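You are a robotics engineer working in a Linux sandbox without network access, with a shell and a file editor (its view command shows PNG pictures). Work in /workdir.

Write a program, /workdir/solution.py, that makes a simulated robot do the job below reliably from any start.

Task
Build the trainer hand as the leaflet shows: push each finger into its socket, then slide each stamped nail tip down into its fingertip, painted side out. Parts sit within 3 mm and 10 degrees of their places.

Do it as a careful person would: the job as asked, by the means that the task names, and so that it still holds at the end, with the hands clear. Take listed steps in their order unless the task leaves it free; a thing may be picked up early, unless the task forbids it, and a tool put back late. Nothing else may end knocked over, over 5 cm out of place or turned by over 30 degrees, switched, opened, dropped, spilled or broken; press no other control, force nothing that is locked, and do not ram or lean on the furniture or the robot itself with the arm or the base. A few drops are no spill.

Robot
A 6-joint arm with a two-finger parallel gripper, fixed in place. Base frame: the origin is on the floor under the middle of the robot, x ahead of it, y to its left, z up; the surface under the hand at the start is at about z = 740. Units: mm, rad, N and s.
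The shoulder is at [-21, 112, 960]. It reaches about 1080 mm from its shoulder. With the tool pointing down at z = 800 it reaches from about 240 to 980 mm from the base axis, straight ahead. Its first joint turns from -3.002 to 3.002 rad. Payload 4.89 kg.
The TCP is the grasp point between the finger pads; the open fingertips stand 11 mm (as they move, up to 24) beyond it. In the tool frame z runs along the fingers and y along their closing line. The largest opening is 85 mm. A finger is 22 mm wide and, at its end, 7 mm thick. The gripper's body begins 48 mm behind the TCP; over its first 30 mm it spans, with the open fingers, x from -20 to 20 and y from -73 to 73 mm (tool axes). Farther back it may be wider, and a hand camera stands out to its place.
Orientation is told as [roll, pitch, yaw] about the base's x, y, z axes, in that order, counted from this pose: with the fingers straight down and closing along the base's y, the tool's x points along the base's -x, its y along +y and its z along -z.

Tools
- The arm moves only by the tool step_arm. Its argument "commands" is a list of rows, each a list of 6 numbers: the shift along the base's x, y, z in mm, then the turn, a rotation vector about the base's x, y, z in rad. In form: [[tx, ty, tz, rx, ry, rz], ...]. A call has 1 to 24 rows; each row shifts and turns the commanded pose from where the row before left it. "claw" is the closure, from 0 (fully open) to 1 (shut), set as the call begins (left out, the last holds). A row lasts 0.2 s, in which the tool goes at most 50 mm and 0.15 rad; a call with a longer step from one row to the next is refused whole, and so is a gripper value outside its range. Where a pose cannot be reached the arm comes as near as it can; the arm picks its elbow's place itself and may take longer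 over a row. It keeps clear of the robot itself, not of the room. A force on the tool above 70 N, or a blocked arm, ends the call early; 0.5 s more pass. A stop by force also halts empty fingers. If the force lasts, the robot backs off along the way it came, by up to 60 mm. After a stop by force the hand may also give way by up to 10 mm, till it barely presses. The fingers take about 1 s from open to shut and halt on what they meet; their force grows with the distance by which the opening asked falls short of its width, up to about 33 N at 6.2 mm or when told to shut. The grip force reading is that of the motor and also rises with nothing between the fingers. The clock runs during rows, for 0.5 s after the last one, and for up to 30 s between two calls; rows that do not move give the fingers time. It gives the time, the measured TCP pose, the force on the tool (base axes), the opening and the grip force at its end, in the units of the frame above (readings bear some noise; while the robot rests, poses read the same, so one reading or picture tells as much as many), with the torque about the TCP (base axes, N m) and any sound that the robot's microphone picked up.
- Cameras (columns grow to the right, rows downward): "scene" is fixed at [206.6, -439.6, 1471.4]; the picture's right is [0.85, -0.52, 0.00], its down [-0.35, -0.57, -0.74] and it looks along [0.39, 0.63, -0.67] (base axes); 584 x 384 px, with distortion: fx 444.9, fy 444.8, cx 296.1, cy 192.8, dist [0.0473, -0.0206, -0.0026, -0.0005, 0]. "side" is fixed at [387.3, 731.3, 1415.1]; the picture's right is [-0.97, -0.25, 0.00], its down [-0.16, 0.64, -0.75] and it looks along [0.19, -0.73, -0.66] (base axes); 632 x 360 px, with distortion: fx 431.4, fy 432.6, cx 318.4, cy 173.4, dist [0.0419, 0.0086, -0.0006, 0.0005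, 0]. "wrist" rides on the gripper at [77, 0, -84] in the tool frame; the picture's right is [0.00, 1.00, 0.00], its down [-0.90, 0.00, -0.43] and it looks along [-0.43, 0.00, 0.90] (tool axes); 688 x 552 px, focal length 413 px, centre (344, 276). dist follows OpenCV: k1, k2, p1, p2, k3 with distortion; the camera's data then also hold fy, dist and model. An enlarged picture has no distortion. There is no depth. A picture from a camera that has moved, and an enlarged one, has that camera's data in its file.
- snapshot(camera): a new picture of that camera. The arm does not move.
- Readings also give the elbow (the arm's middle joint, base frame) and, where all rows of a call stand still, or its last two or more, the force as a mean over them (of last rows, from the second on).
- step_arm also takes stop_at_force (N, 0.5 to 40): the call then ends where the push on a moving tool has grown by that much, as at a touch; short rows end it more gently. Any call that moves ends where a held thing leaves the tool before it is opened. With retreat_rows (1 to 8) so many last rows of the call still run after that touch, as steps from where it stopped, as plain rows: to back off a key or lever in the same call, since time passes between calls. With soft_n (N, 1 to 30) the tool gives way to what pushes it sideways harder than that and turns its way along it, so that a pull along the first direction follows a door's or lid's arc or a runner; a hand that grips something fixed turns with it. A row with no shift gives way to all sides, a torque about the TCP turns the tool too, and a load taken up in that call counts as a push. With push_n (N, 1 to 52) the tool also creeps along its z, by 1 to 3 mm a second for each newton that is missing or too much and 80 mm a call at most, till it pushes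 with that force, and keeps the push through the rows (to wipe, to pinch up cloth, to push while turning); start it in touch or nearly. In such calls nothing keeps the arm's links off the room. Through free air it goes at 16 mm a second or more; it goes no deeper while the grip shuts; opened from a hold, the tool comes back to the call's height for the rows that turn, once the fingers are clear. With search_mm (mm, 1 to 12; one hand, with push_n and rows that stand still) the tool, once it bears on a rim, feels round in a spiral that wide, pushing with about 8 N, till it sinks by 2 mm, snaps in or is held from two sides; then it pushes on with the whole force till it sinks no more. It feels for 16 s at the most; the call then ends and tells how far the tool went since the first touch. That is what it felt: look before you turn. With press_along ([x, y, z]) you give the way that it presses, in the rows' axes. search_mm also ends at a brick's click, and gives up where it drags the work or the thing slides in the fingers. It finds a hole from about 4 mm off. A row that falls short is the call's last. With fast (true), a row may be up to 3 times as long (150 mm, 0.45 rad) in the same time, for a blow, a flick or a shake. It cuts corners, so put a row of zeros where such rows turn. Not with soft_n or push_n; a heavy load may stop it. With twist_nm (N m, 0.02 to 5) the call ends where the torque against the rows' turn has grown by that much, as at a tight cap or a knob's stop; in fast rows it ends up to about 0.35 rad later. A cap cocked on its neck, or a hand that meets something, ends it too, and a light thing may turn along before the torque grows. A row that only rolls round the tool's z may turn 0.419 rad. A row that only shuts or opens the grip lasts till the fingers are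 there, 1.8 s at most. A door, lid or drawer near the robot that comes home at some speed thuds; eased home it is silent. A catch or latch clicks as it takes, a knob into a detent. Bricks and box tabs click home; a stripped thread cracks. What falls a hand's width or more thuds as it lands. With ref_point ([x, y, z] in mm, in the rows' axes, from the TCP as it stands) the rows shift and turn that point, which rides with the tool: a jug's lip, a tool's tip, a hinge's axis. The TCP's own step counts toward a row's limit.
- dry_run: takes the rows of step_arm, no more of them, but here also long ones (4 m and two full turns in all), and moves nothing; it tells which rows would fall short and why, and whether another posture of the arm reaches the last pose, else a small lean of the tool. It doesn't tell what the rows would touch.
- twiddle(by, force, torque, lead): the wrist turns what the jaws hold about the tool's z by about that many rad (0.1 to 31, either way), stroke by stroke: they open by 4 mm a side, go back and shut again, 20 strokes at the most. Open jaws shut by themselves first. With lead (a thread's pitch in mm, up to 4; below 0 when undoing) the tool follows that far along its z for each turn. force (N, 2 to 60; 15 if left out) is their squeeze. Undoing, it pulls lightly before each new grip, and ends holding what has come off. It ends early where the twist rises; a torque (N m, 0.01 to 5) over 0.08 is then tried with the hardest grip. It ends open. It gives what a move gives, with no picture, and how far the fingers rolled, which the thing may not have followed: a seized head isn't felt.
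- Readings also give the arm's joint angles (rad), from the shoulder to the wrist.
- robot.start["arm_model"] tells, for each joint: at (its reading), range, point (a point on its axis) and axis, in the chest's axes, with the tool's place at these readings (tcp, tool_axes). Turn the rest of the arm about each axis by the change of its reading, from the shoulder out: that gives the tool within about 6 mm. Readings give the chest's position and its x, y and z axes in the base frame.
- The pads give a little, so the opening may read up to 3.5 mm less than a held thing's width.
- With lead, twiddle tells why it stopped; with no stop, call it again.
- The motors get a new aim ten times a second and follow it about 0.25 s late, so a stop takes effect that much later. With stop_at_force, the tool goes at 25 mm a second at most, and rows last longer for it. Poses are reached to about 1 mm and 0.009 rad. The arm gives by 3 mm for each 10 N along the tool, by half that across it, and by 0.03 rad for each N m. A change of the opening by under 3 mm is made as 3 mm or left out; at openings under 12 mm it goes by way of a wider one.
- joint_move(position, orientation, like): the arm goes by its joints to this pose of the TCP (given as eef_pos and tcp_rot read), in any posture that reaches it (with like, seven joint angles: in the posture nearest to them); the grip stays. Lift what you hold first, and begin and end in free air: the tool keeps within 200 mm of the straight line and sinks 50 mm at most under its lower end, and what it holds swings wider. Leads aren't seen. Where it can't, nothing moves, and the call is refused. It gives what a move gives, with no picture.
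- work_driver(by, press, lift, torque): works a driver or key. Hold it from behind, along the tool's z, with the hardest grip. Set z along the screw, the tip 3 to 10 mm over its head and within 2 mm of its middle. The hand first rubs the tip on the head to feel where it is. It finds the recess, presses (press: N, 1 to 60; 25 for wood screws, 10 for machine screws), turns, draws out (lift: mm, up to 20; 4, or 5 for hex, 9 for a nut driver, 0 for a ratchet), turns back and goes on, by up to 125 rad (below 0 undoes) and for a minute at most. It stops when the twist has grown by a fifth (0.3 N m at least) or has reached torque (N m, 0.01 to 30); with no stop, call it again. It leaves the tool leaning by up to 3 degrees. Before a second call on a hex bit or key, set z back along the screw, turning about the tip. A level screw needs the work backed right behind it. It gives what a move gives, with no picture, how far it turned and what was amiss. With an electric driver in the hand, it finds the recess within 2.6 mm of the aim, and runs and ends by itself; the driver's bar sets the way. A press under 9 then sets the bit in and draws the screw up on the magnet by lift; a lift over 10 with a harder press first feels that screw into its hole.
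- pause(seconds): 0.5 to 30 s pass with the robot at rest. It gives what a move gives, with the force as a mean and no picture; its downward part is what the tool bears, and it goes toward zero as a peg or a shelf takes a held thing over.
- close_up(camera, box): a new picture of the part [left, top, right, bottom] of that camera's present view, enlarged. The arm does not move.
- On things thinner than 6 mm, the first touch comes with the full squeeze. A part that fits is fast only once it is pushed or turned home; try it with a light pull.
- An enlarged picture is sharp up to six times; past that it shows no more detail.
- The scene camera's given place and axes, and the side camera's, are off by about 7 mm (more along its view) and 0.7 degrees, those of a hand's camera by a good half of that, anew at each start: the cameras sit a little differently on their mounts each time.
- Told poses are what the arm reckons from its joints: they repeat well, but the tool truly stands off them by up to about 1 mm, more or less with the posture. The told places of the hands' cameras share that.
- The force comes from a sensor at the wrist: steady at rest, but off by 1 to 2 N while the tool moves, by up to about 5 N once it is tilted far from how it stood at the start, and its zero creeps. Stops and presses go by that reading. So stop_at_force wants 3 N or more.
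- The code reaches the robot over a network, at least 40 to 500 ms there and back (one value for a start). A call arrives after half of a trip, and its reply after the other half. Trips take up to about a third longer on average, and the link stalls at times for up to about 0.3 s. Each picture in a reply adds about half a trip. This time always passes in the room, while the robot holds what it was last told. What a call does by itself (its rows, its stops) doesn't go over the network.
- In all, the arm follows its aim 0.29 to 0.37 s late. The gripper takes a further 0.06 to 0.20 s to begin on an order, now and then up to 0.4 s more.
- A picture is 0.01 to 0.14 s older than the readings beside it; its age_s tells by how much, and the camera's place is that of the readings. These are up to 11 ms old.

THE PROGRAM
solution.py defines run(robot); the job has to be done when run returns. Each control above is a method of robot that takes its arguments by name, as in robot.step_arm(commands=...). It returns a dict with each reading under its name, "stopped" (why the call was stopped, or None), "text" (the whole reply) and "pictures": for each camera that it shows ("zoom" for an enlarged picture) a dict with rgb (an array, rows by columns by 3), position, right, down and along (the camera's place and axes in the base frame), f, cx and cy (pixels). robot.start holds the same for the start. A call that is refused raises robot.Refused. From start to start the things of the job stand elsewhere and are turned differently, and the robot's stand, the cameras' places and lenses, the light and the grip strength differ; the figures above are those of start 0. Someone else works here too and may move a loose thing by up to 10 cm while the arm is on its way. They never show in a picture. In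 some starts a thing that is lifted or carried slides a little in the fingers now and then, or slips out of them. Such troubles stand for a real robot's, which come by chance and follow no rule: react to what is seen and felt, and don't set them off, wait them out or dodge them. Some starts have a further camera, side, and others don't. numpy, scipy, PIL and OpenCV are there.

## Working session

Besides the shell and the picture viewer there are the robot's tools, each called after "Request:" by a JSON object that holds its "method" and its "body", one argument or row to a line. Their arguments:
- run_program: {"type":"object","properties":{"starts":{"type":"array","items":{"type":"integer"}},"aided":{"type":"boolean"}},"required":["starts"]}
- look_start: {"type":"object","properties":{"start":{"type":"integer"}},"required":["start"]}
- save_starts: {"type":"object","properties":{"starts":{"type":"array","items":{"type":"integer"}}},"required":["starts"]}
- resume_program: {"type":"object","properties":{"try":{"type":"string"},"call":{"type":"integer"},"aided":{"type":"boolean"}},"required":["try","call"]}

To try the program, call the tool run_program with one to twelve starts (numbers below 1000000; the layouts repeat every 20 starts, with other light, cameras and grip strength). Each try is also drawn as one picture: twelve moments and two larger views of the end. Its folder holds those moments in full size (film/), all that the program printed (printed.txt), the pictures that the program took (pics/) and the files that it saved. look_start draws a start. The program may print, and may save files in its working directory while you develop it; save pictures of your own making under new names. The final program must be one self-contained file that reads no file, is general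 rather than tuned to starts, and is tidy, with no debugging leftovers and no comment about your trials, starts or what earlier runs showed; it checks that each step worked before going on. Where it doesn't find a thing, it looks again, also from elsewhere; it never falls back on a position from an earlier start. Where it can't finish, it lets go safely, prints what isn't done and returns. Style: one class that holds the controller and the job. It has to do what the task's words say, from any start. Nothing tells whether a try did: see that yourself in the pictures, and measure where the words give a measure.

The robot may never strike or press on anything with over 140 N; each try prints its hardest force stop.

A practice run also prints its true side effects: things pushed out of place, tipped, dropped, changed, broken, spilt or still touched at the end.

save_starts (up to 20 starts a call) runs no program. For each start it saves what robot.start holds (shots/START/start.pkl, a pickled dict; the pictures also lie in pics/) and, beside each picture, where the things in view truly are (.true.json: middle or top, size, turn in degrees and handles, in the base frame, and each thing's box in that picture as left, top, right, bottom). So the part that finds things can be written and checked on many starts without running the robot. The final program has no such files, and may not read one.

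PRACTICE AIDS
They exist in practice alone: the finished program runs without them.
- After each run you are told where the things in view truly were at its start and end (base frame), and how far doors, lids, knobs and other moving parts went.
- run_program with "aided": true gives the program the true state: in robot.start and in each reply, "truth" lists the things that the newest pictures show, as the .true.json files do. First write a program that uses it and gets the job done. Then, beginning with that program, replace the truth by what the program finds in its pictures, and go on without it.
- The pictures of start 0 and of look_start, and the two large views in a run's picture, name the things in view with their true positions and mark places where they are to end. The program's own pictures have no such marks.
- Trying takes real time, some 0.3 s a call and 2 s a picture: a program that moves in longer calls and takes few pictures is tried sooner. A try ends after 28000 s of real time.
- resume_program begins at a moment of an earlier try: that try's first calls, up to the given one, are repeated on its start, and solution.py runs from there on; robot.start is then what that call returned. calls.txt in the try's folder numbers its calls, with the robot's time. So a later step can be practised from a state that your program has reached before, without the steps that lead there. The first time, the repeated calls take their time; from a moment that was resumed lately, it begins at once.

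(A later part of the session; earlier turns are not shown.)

```bash
cd /workdir && ls && wc -l src/*.py && cat src/a_geo.py
```

```text
base.py
build.py
dev.py
ed.py
lay.py
lg.sh
mont.py
off.py
pics
replay.py
runs
shots
solution.py
src
start0
w
  536 src/a_geo.py
  906 src/b_job.py
   80 src/z_dev.py
   24 src/z_exp.py
 1546 total
"""Builds the trainer hand: five fingers into the palm, then five nail tips into the fingers.

Things are located by fitting the edges of simple models to the wrist camera's pictures. The same
models keep the gripper clear of its surroundings. Poses are 4 x 4 matrices, lengths are in mm.
"""
from collections import Counter
from functools import lru_cache
from itertools import product
from types import SimpleNamespace as Record

import cv2
import numpy as np
from numpy.linalg import inv, norm
from scipy.spatial import ConvexHull
from scipy.spatial.transform import Rotation


# ---------------------------------------------------------------- poses

def pose(rotation=np.eye(3), place=(0, 0, 0)):
    matrix = np.eye(4)
    matrix[:3, :3], matrix[:3, 3] = rotation, place
    return matrix


def shift(x=0, y=0, z=0):
    return pose(place=(x, y, z))


def turn(axes, *degrees):
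    return pose(Rotation.from_euler(axes, np.squeeze(degrees), degrees=True).as_matrix())


def twist(six):
    """A shift (mm) and a rotation vector (rad) as a pose."""
    return pose(cv2.Rodrigues(np.array(six[3:], float))[0], six[:3])


def untwist(matrix):
    return np.r_[matrix[:3, 3], Rotation.from_matrix(matrix[:3, :3]).as_rotvec()]


def apply(matrix, points):
    return np.asarray(points, float) @ matrix[:3, :3].T + matrix[:3, 3]


def heading(vector):
    return np.degrees(np.arctan2(vector[1], vector[0]))


def wrap(degrees):
    return (degrees + 180) % 360 - 180


# ---------------------------------------------------------------- models

# What marks an edge: the change of (L, a, b) towards its inside, and the worth of any other change.
ANY, DARK, SKIN, BLUE = (0, 0, 0, .7), (-1, 0, 0, .1), (0, 2.5, 0, .5), (0, 0, -1, .2)
UP = (0, 0, 1)


def solid(points, cue=None):
    """A convex body. With a cue, its outline is looked for in pictures."""
    points = np.asarray(points, float)
    hull = ConvexHull(points)
    ends = points[hull.simplices[:, [0, 1, 1, 2, 2, 0]].reshape(-1, 2)]
    dots = (ends[:, :1] + np.linspace(0, 1, 25)[:, None] * (ends[:, 1:] - ends[:, :1])).reshape(-1, 3)
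    dots = dots[np.unique(np.round(dots / 2.5), axis=0, return_index=True)[1]]
    centre = (points.min(0) + points.max(0)) / 2
    return Record(corners=points[hull.vertices], planes=np.unique(hull.equations.round(4), axis=0),
                  dots=np.vstack([dots, points]), centre=centre,
                  radius=norm(points - centre, axis=1).max(), cue=cue)


def box(xs, ys, zs, cue=None):
    return solid([(x, y, z) for x in xs for y in ys for z in zs], cue)


def level(outline, z, x=0, y=0):
    return np.c_[np.asarray(outline, float) + (x, y), np.full(len(outline), z)]


def oval(half_x, half_y, power=3, count=24):
    angles = np.arange(count) * 2 * np.pi / count
    unit = np.c_[np.cos(angles), np.sin(angles)]
    return np.sign(unit) * np.abs(unit) ** (2 / power) * (half_x, half_y)


def rounded(half_x, half_y, radius):
    """A rectangle with round corners, anticlockwise."""
    return np.array([((half_x - radius) * sx + radius * np.cos(a), (half_y - radius) * sy + radius * np.sin(a))
                     for k, (sx, sy) in enumerate([(1, 1), (-1, 1), (-1, -1), (1, -1)])
                     for a in np.linspace(k, k + 1, 5 if radius else 1) * np.pi / 2])


def block(half_x, half_y, radius, foot, height, cue):
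    """An upright block with round corners and a slightly bevelled top."""
    x, y, z = foot
    return solid(np.vstack([level(rounded(half_x - inset, half_y - inset, radius), z + rise, x, y)
                            for rise, inset in [(0, 0), (height - .8, 0), (height, .8)]]), cue)


def polygon(radius, sides):
    angles = (np.arange(sides) + .5) * 2 * np.pi / sides
    return radius / np.cos(np.pi / sides) * np.c_[np.cos(angles), np.sin(angles)]


def keyed(radius, flat):
    """The D section of pegs and sockets, flat towards +x."""
    ring = polygon(radius, 12)[1:-1]
    ring[0] += (ring[1] - ring[0]) * (flat - ring[0, 0]) / (ring[1, 0] - ring[0, 0])
    ring[-1] = ring[0] * (1, -1)
    return ring


def creases(points, facing=UP, cue=ANY, closed=True, sunk=False):
    """Edges through the points, seen from the side they face, with their inside on the left.

    Sunk edges lie at the foot of a bevel, and so face their inside as well.
    """
    starts = np.asarray(points, float)
    starts, ends = (starts, np.roll(starts, -1, 0)) if closed else (starts[:-1], starts[1:])
    facings = np.tile(facing, (len(starts), 1))
    if sunk:
        facings = .7 * (facings + np.cross(facing, ends - starts) / norm(ends - starts, axis=1)[:, None])
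    return list(np.c_[starts, ends, facings, np.tile(cue, (len(starts), 1))])


def model(solids, lines=(), **facts):
    return Record(solids=solids, lines=np.reshape(lines, (-1, 13)), **facts)


PEG, NAIL_LENGTH, NAIL_THICKNESS, SLOT_DEPTH, SLOT_WALL = 16, 34, 3.1, 15, -3.3


def finger_model(name, length, half_x, half_y):
    """The origin is the foot of the peg, z runs to the tip, and the slot opens towards -x."""
    top, wall, bulk = PEG + length, SLOT_WALL, half_x - 8.5
    rings = [(PEG, .7, .7, .7), (PEG + .8, 0, 0, 0)] + [
        (top - depth, back * (1 + .2 * bulk), front * (1 + .6 * bulk), side) for depth, back, front, side in
        [(8, 0, 0, 0), (5, .65, .35, .05), (3.5, 1.3, .5, .25), (2, 2.5, .75, .5), (1, 3.65, 1.05, .7),
         (0, 6.7, 1.65, 1.2)]]
    body = [level(oval(half_x - (back + front) / 2, .985 * half_y - side), z, x=(front - back) / 2)
            for z, back, front, side in rings]
    peg = [level(keyed(4.5, 2.6), 0), level(keyed(5.5, 3.5), 1.2), level(keyed(5.5, 3.5), PEG)]
    mouth = [(wall - 2.8, -4.65), (wall - 1.8, -6.85), (wall, -6.85), (wall, 6.85), (wall - 1.8, 6.85),
             (wall - 2.8, 4.65)]
    bevel = [(wall - 2, -7.45), (wall + .6, -7.45), (wall + .6, 7.45), (wall - 2, 7.45)]
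    window = [(.8, 4.65, 1.5), (.3, 4.65, 12), (.1, 3.4, 14.5), (0, 1.5, 15.5)]
    window = [(x - half_x, side * y, top - depth)
              for side in (-1, 1) for x, y, depth in window[::-side]]
    lines = (creases(level(mouth, top - .6), cue=DARK, closed=False, sunk=True) + creases(level(bevel, top), closed=False)
             + creases(window[::-1], facing=(-1, 0, 0), cue=DARK, closed=False))
    return model([solid(np.vstack(body), SKIN), solid(np.vstack(peg), ANY)], lines, name=name, nail=False,
                 top=top, waist=(top + PEG) / 2, half=(half_x, half_y), depth=PEG, held_length=25)


def nail_model(name):
    """The origin is the middle of the foot, z runs to the free edge, and the paint faces -x."""
    rings = [(0, 4.2, 2), (1.5, 5.5, 2.6), (4.5, 6.5, 3.1), (21, 6.5, 3.1), (30, 5.5, 3), (33, 4.7, 2.6),
             (NAIL_LENGTH, 3.9, 2.1)]
    points = [(NAIL_THICKNESS / 2 - rise * crown, across * half, z) for z, half, crown in rings
              for across, rise in [(-1, 0), (-1, .42), (-.5, .83), (0, 1), (.5, .83), (1, .42), (1, 0)]]
    return model([solid(points, ANY)], name=name, nail=True, top=NAIL_LENGTH, waist=NAIL_LENGTH / 2,
                 half=(NAIL_THICKNESS / 2, 6.5), depth=SLOT_DEPTH, held_length=15)


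LONG = finger_model('long finger', 84, 8.5, 10)
MEDIUM = finger_model('medium finger', 70, 8.5, 10)
LITTLE = finger_model('little finger', 56, 8, 9.5)
THUMB = finger_model('thumb', 46, 10, 11.5)
FINGERS = [LONG, MEDIUM, LITTLE, THUMB]
NAILS = [nail_model(f'{paint} nail tip') for paint in ('blue swirl', 'white snowflake', 'teal penguin')]
SWIRL, SNOWFLAKE, PENGUIN = NAILS

# The leaflet, in the order of its steps: place, finger, nail tip, and the socket's mouth on the palm.
LEAFLET = [('index', MEDIUM, SWIRL, (0, 38.34, 100)), ('thumb', THUMB, PENGUIN, (0, 68.9, 66)),
           ('middle', LONG, SWIRL, (0, 12.78, 100)), ('ring', MEDIUM, SNOWFLAKE, (0, -12.78, 100)),
           ('little', LITTLE, SWIRL, (0, -38.34, 100))]
KINDS, SOCKETS = ({row[0]: row[column] for row in LEAFLET} for column in (1, 3))
JOB = [(row[0], row[column]) for column in (1, 2) for row in LEAFLET]


BASE_HALF, BASE_RADIUS = (50, 75), 18


def palm_model():
    """The origin lies under the middle of the four finger sockets; the thumb is towards +y."""
    body = [level(oval(x, y, 3.5), z) for x, y, z in [(16, 27, 12), (16, 46, 62), (15.5, 51.5, 85), (13, 50.5, 100)]]
    ball = [level(oval(10, 10, 2), 28, y=28), level(oval(13, 13, 2), 54, y=67), level(oval(12, 12.5, 2), 66, y=68.9)]
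    lines = []
    for *_, (x, y, z) in LEAFLET:
        lines += creases(level(keyed(7.28, 5.27), z, x, y)) + creases(level(keyed(5.72, 3.7), z - 1.45, x, y), cue=DARK, sunk=True)
    return model([block(*BASE_HALF, BASE_RADIUS, (0, 5, 0), 12, DARK), solid(np.vstack(body)), solid(np.vstack(ball))], lines)


BOARD_HALF, BOARD_THICKNESS = (80, 310), 8
HOLES = [(-20, y, 16) for y in (116, 158, 200, 242, 284)]
SLOTS = [(-21.8, y, 11) for y in (-111, -153, -195, -237, -279)]


def board_model():
    """The origin is the middle of the plate's top; the finger rack is towards +y."""
    solids = [block(*BOARD_HALF, 8, (0, 0, -BOARD_THICKNESS), BOARD_THICKNESS, BLUE),
              block(17, 102.5, 0, (-20, 200, 0), 16, ANY), block(13, 102, 0, (-20, -195, 0), 11, ANY)]
    lines = []
    for x, y, z in HOLES:
        lines += creases(level(polygon(6, 8), z - 1, x, y), cue=DARK, sunk=True)
    for x, y, z in SLOTS:
        lines += creases(level(rounded(3, 7.9, 0), z, x, y), cue=DARK)
    return model(solids, lines)


PALM, BOARD = palm_model(), board_model()

HOME = pose(np.diag([-1., 1, -1]))                       # the tool pointing down
MOUNT = shift(76.9, 0, -84.6) @ turn('ZX', 90, -25.5)    # the wrist camera on the tool, as drawn


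def fingertip(opening):
    """How far the pads' ends stand beyond the TCP."""
    return np.sqrt(63 ** 2 - (opening / 2 - 5.7) ** 2) - 39.6


def jaw_model():
    """One jaw. The origin is the middle of the pad's end on its gripping face, y points outwards."""
    face = [(-11, -37.5), (11, -37.5)] + [(x, z - 11) for x, z in rounded(11, 11, 3)[:10]]
    pad = solid([(x, y, z) for x, z in face for y in (0, 6.5)], ANY)
    lines = [line for side in (-1, 1) for line in
             creases([(11 * side, 1.55, -3), (11 * side, 1.55, -37.5), (11 * side, 6.5, -37.5)], (side, 0, 0), closed=False)]
    return model([pad, box((-7, 7), (6.5, 12.5), (-39, -6.5)), box((-13.5, 13.5), (1, 31), (-55, -39))], lines)


JAW = jaw_model()
LINKS = model([box((-19.5, 19.5), (-42, 42), (-100, -49)), box((-54, -31), (-20, 20), (-120, -82)),
               solid(np.vstack([level(polygon(38, 12), z) for z in (-190, -100)])),
               solid(np.vstack([level(polygon(55, 12), z) for z in (-300, -190)]))])
CAMERA = model([box((62, 97), (-14, 14), (-115, -82))])
WRIST, UPPER_ARM, FOREARM, ARM_OFFSET = 242, 425, 392, 134
WRIST_LINK, CROSS_LINK, FOREARM_LINK = (model([solid(np.vstack([level(polygon(45, 12), z) for z in ends]))])
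                                        for ends in [(-100, 60), (-190, 60), (-45, 250)])


def jaw_poses(opening):
    return [turn('z', side) @ shift(0, opening / 2 + .1, fingertip(opening)) for side in (0, 180)]


@lru_cache
def gripper(opening):
    """The gripper as (model, pose in the tool frame) pairs, without the camera."""
    def bar(half_x, ends):
        return solid([(x, y + dy, z + dz) for x in (-half_x, half_x) for y, z in ends for dy, dz in polygon(6, 8)])

    half, tip = opening / 2, fingertip(opening)
    bars = model([bar(13.5, [(half + 24.5, tip - 50), (55 + .1 * opening, -63 - .3 * opening)]),
                  bar(19.5, [(half + 7.5, tip - 44.5), (13.2, -77.5)])])
    return ([(JAW, jaw) for jaw in jaw_poses(opening)]
            + [(bars, np.eye(4)), (bars, turn('z', 180)), (LINKS, np.eye(4))])


def pointing(direction, place):
    """A pose at this place whose z runs in this direction."""
    slope = np.degrees(np.arctan2(norm(direction[:2]), direction[2]))
    return shift(*place) @ turn('ZY', heading(direction), slope)


def arm(tool, shoulder):
    """The wrist's links and the forearm, as (model, pose) pairs, when the tool is at this pose."""
    wrist = apply(tool, (0, 0, -WRIST)) - shoulder
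    plane = turn('z', heading(wrist) - np.degrees(np.arcsin(min(1, ARM_OFFSET / norm(wrist[:2])))))
    left = plane[:3, 1]
    forward = np.cross(tool[:3, 2], left)
    joint = wrist - 100 * forward / norm(forward)
    out, _, up = apply(inv(plane), joint)
    span = np.hypot(out, up)
    slope = np.arctan2(up, out) - np.arccos(np.clip((FOREARM ** 2 + span ** 2 - UPPER_ARM ** 2) / (2 * FOREARM * span), -1, 1))
    return [(WRIST_LINK, pointing(forward, shoulder + wrist)), (CROSS_LINK, pointing(left, shoulder + joint)),
            (FOREARM_LINK, pointing(apply(plane, (-np.cos(slope), 0, -np.sin(slope))), shoulder + joint - ARM_OFFSET * left))]


def carried(matrix, things):
    return [(shape, matrix @ place) for shape, place in things]


def standing_out(things, height):
    """The things, less those of their solids that do not reach above this height."""
    return [(model([body for body in shape.solids if apply(place, body.corners)[:, 2].max() > height]), place)
            for shape, place in things]


def clearance(movers, things, enough=25):
    """The least gap between two lists of (model, pose) pairs, up to `enough`."""
    def reach_in(a, b, b_from_a):
        return (apply(b_from_a, a.dots) @ b.planes[:, :3].T + b.planes[:, 3]).max(1).min()

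    least = enough
    for shape, place in movers:
        for other, other_place in things:
            relative = inv(other_place) @ place
            for a in shape.solids:
                centre = apply(relative, a.centre)
                for b in other.solids:
                    if (b.planes[:, :3] @ centre + b.planes[:, 3]).max() - a.radius < least:
                        least = min(least, reach_in(a, b, relative), reach_in(b, a, inv(relative)))
    return least


# ---------------------------------------------------------------- pictures

def project(view, points):
    """Pixels of points given in the camera's frame."""
    return points[..., :2] / np.maximum(points[..., 2:], 1) * view.focal + view.centre


def on_plane(view, pixels, height):
    """Where the rays through these pixels meet a level plane."""
    pixels = np.reshape(pixels, (-1, 2))
    rays = np.c_[(pixels - view.centre) / view.focal, np.ones(len(pixels))] @ view.pose[:3, :3].T
    eye = view.pose[:3, 3]
    return eye + rays * (height - eye[2]) / np.minimum(rays[:, 2:], -.05)


def covered(view, things, grow=0):
    """The mask of the pixels that these things take up."""
    mask = np.zeros(view.lab.shape[:2], np.uint8)
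    for shape, place in carried(inv(view.pose), things):
        for body in shape.solids:
            points = apply(place, body.corners)
            points = points[points[:, 2] > 20]
            if len(points) > 2:
                hull = cv2.convexHull(project(view, points).round().astype(np.int32))
                cv2.fillConvexPoly(mask, hull, 1)
                cv2.polylines(mask, [hull], True, 1, 1 + int(min(200, 2 * grow * view.focal / points[:, 2].mean())))
    return mask > 0


def hidden(points, body, place, grow):
    """Which points (camera frame) lie behind the body, when that is grown by so much."""
    centre, ranges = apply(place, body.centre), norm(points, axis=1)
    near = norm(np.cross(points, centre), axis=1) < (body.radius + grow) * ranges
    result = np.zeros(len(points), bool)
    if near.any():
        normals = body.planes[:, :3] @ place[:3, :3].T
        slope = points[near] @ normals.T
        crossing = (normals @ place[:3, 3] - body.planes[:, 3] + grow) / np.where(slope == 0, 1e-9, slope)
        enter, leave = np.where(slope < 0, crossing, 0).max(1), np.where(slope >= 0, crossing, 2).min(1)
        result[near] = enter < np.minimum(leave, 1 - 2.5 / ranges[near])
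    return result


def edge_points(view, shape, place, blockers):
    """Points on the model's visible edges (model frame), their inward normals in the picture, their
    cues, and how many pixels apart they are."""
    eye = inv(place)[:3, 3]
    sight = eye - shape.lines[:, :3]
    lines = [shape.lines[(sight * shape.lines[:, 6:9]).sum(1) > .3 * norm(sight, axis=1)]]
    for body in shape.solids:
        corners = apply(place, body.corners)
        if body.cue and corners[:, 2].min() > 20:
            rim = cv2.convexHull(project(view, corners).astype(np.float32), clockwise=True, returnPoints=False)
            lines.append(np.array(creases(body.corners[rim[:, 0]], cue=body.cue)))
    lines = np.vstack(lines)
    span = project(view, apply(place, lines[:, 3:6])) - project(view, apply(place, lines[:, :3]))
    lengths = norm(span, axis=1) + 1e-9
    ends = np.cumsum(np.minimum(lengths, 6000))
    steps = np.arange(1, ends.max(initial=0), 3)
    line = np.searchsorted(ends, steps)
    share = (ends[line] - steps) / np.diff(ends, prepend=0)[line]
    points = lines[line, 3:6] + share[:, None] * (lines[line, :3] - lines[line, 3:6])
    seen = apply(place, points)
    pixels = project(view, seen)
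    keep = ((pixels > 3) & (pixels < np.array(view.lab.shape[1::-1]) - 4)).all(1) & (seen[:, 2] > 20)
    every = 1 + keep.sum() // 400
    keep &= np.arange(len(keep)) % every == 0
    for (other, other_place), grow in [((shape, place), -.2)] + [(thing, .6) for thing in blockers]:
        for body in other.solids:
            keep[keep] = ~hidden(seen[keep], body, other_place, grow)
    normals = span[line][:, ::-1] * (1, -1) / lengths[line, None]
    return points[keep], normals[keep], lines[line[keep], 9:], 3 * every


STEPS = np.arange(-16, 17)


def edge_evidence(view, pixels, normals, cues, stride):
    """Across each edge point, at STEPS times the stride: how clear an edge there is, and just where."""
    across = STEPS * stride[:, None]
    gap = np.maximum(1.2, .75 * stride)[:, None]
    change = 0
    for sign in (-1, 1):
        for aside in (-1.5, 0, 1.5):
            at = pixels[:, None] + (across + sign * gap)[..., None] * normals[:, None]
            at = (at + aside * normals[:, None, ::-1] * (1, -1)).astype(np.float32)
            change = change + sign / 3 * cv2.remap(view.lab, at, None, cv2.INTER_LINEAR, None, cv2.BORDER_REPLICATE)
    strength = np.maximum((change * cues[:, None, :3]).sum(2), cues[:, 3:] * norm(change, axis=2))
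    before, after = np.roll(strength, 1, 1), np.roll(strength, -1, 1)
    peak = (strength >= before) & (strength > after) & (abs(STEPS) < STEPS[-1])
    fine = np.where(peak, .5 * (before - after) / np.minimum(before - 2 * strength + after, -1e-6), 0)
    strength = np.maximum(strength - view.grain, 0)
    return peak * strength / (strength + 3), across + fine * stride[:, None]


def vote(evidence, slopes):
    """The parameters that bring most edge points onto evidence, by a random search from several seeds."""
    table = cv2.GaussianBlur(evidence, (9, 1), 1.6, borderType=cv2.BORDER_CONSTANT)
    table[:, [0, -1]] = 0
    random, rows, count = np.random.default_rng(0), np.arange(len(slopes)), slopes.shape[1]

    def worth(tries):
        cells = np.clip(tries @ slopes.T + STEPS[-1] + .5, 0, len(STEPS) - 1).astype(int)
        return table[rows, cells].mean(-1) * (1 - .01 * (tries ** 2).mean(-1))

    tries = random.normal(size=(1000, count)) * np.linspace(0, 2, 1000)[:, None] ** .5
    seeds = tries[np.argsort(-worth(tries))[:12]]
    for scatter in (1, .6, .3, .15):
        tries = seeds[:, None] + random.normal(size=(12, 40, count)) * np.linspace(0, scatter, 40)[:, None]
        seeds = tries[np.arange(12), worth(tries).argmax(1)]
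    return seeds[worth(seeds).argmax()]


def fit_edges(items, placing, spread, reaches):
    """Fits parameters, a priori zero give or take `spread`, to the edges in pictures.

    items: (view, model, blockers in the camera's frame); placing(parameters) gives each model's pose in
    its camera's frame. Edges are sought within each of `reaches` (mm) in turn, the first time by a vote.
    The result holds the parameters, how well the edges match (0 to 1), and their support: the length
    of those that were found less that of the others, which ranks rival models.
    """
    spread = np.asarray(spread, float)
    count = len(spread)
    state, match, support = np.zeros(count), 0, -np.inf
    for stage, reach in enumerate(reaches):
        places = placing(state * spread)
        nudged = [placing((state + .01 * unit) * spread) for unit in np.eye(count)]
        columns = []
        for k, (view, shape, blockers) in enumerate(items):
            points, normals, cues, spacing = edge_points(view, shape, places[k], blockers)
            if len(points):
                seen = apply(places[k], points)
                pixels, scale = project(view, seen), view.focal / seen[:, 2]
                slopes = [((project(view, apply(other[k], points)) - pixels) * normals).sum(1) / .01
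                          for other in nudged]
                stride = np.maximum(reach * scale / STEPS[-1], .4)
                columns.append((np.transpose(slopes), scale, spacing / scale, stride,
                                *edge_evidence(view, pixels, normals, cues, stride)))
        if not columns:
            return Record(values=state * spread, match=0, support=-np.inf)
        slopes, scale, length, stride, evidence, where = (np.concatenate(column) for column in zip(*columns))
        rows, step = np.arange(len(slopes)), np.zeros(count)
        if stage == 0:
            step = vote(evidence, slopes / stride[:, None])
        for narrow in (.26, .2, .2, .16, .14, .12):
            width = narrow * np.maximum(reach * scale, 5)
            pull = evidence * np.exp(-.5 * ((where - (slopes @ step)[:, None]) / width[:, None]) ** 2)
            best = pull.argmax(1)
            weights = .3 * (pull[rows, best] / width) ** 2
            step = np.linalg.solve(slopes.T @ (slopes * weights[:, None]) + np.eye(count),
                                   slopes.T @ (weights * where[rows, best]) - state)
        state = state + step
        miss = (where - (slopes @ step)[:, None]) / np.maximum(1.2, .3 * scale)[:, None]
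        matches = (evidence * np.exp(-.5 * miss ** 2)).max(1)
        match, support = matches.sum() / max(len(matches), 25), (matches - .45) @ length
    return Record(values=state * spread, match=match, support=support)


def fit_pose(views, shape, guess, spread, reaches, others=(), pivot=(0, 0, 0), riders=()):
    """Fits a model, with any that ride on it, near a guess. `spread` is in its frame, about the pivot."""
    spread = np.asarray(spread, float)
    free = spread > 0
    before, after = guess @ shift(*pivot), inv(shift(*pivot))
    group = [(shape, np.eye(4)), *riders]

    def placed(values):
        six = np.zeros(6)
        six[free] = values
        return before @ twist(six) @ after

    items, eyes, mounts = [], [], []
    for view, (k, (member, mount)) in product(views, enumerate(group)):
        eye = inv(view.pose)
        items.append((view, member, carried(eye, [*others, *view.hand, *carried(guess, group[:k] + group[k + 1:])])))
        eyes.append(eye)
        mounts.append(mount)
    eyes, mounts = np.array(eyes), np.array(mounts)
    result = fit_edges(items, lambda values: eyes @ placed(values) @ mounts, spread[free], reaches)
    result.shape, result.pose = shape, placed(result.values)
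    return result


def best(fits):
    return max(fits, key=lambda fit: fit.support)


def make_view(picture, correction, opening, tint=(0, 0)):
    """A wrist picture in Lab colours, with the camera's true pose and the gripper's parts.

    Its redness and yellowness count from `tint` and do not depend on how brightly a thing is lit.
    """
    axes = Rotation.from_matrix(np.c_[picture['right'], picture['down'], picture['along']])
    told = pose(axes.as_matrix(), picture['position'])
    lab = cv2.cvtColor(np.asarray(picture['rgb'], np.float32) / 255, cv2.COLOR_RGB2Lab)
    lab = cv2.GaussianBlur(lab, (0, 0), .8)
    tool = told @ inv(MOUNT)
    return Record(lab=lab, light=lab[..., 0], red=lab[..., 1] / (lab[..., 0] + 16) - tint[0],
                  yellow=lab[..., 2] / (lab[..., 0] + 16) - tint[1],
                  grain=np.median(norm(lab[:, 2:] - lab[:, :-2], axis=2)),
                  told=told, pose=told @ correction, tool=tool, opening=opening,
                  focal=picture['f'], centre=np.array([picture['cx'], picture['cy']]) - .5,
                  hand=carried(tool, gripper(round(opening))))


def blobs(mask, clean=3, most=8):
    """The pixels (column, row) of each patch in the mask, the largest first."""
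    mask = cv2.morphologyEx(mask.astype(np.uint8), cv2.MORPH_OPEN, np.ones((clean, clean)))
    count, labels, stats, _ = cv2.connectedComponentsWithStats(mask)
    return [np.argwhere(labels == k)[:, ::-1] for k in 1 + np.argsort(-stats[1:, cv2.CC_STAT_AREA])[:most]]


def rectangle(points):
    """The least rectangle round level points: its pose, with y along the longer side, and its two sides."""
    (x, y), sides, angle = cv2.minAreaRect(points[:, :2].astype(np.float32))
    angle += 90 * (sides[0] > sides[1])
    return shift(x, y, points[:, 2].mean()) @ turn('z', (angle + 90) % 180 - 90), min(sides), max(sides)


def base_along(outline):
    """The level pose of the palm's base whose rim takes in most of an outline, parts of it being hidden."""
    choices = []
    for yaw, *sides in product(range(0, 180, 3), (-1, 1), (-1, 1)):
        points = apply(turn('z', -yaw), outline)[:, :2]
        centre = (np.percentile(points * sides, 92, axis=0) - BASE_HALF) * sides
        beyond = abs(points - centre) - BASE_HALF + BASE_RADIUS
        off_rim = norm(np.maximum(beyond, 0), axis=1) - BASE_RADIUS
        choices.append((np.exp(-(off_rim / 3) ** 2).sum(), yaw, *centre))
    _, yaw, x, y = max(choices)
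    return turn('z', yaw) @ shift(x, y)
```

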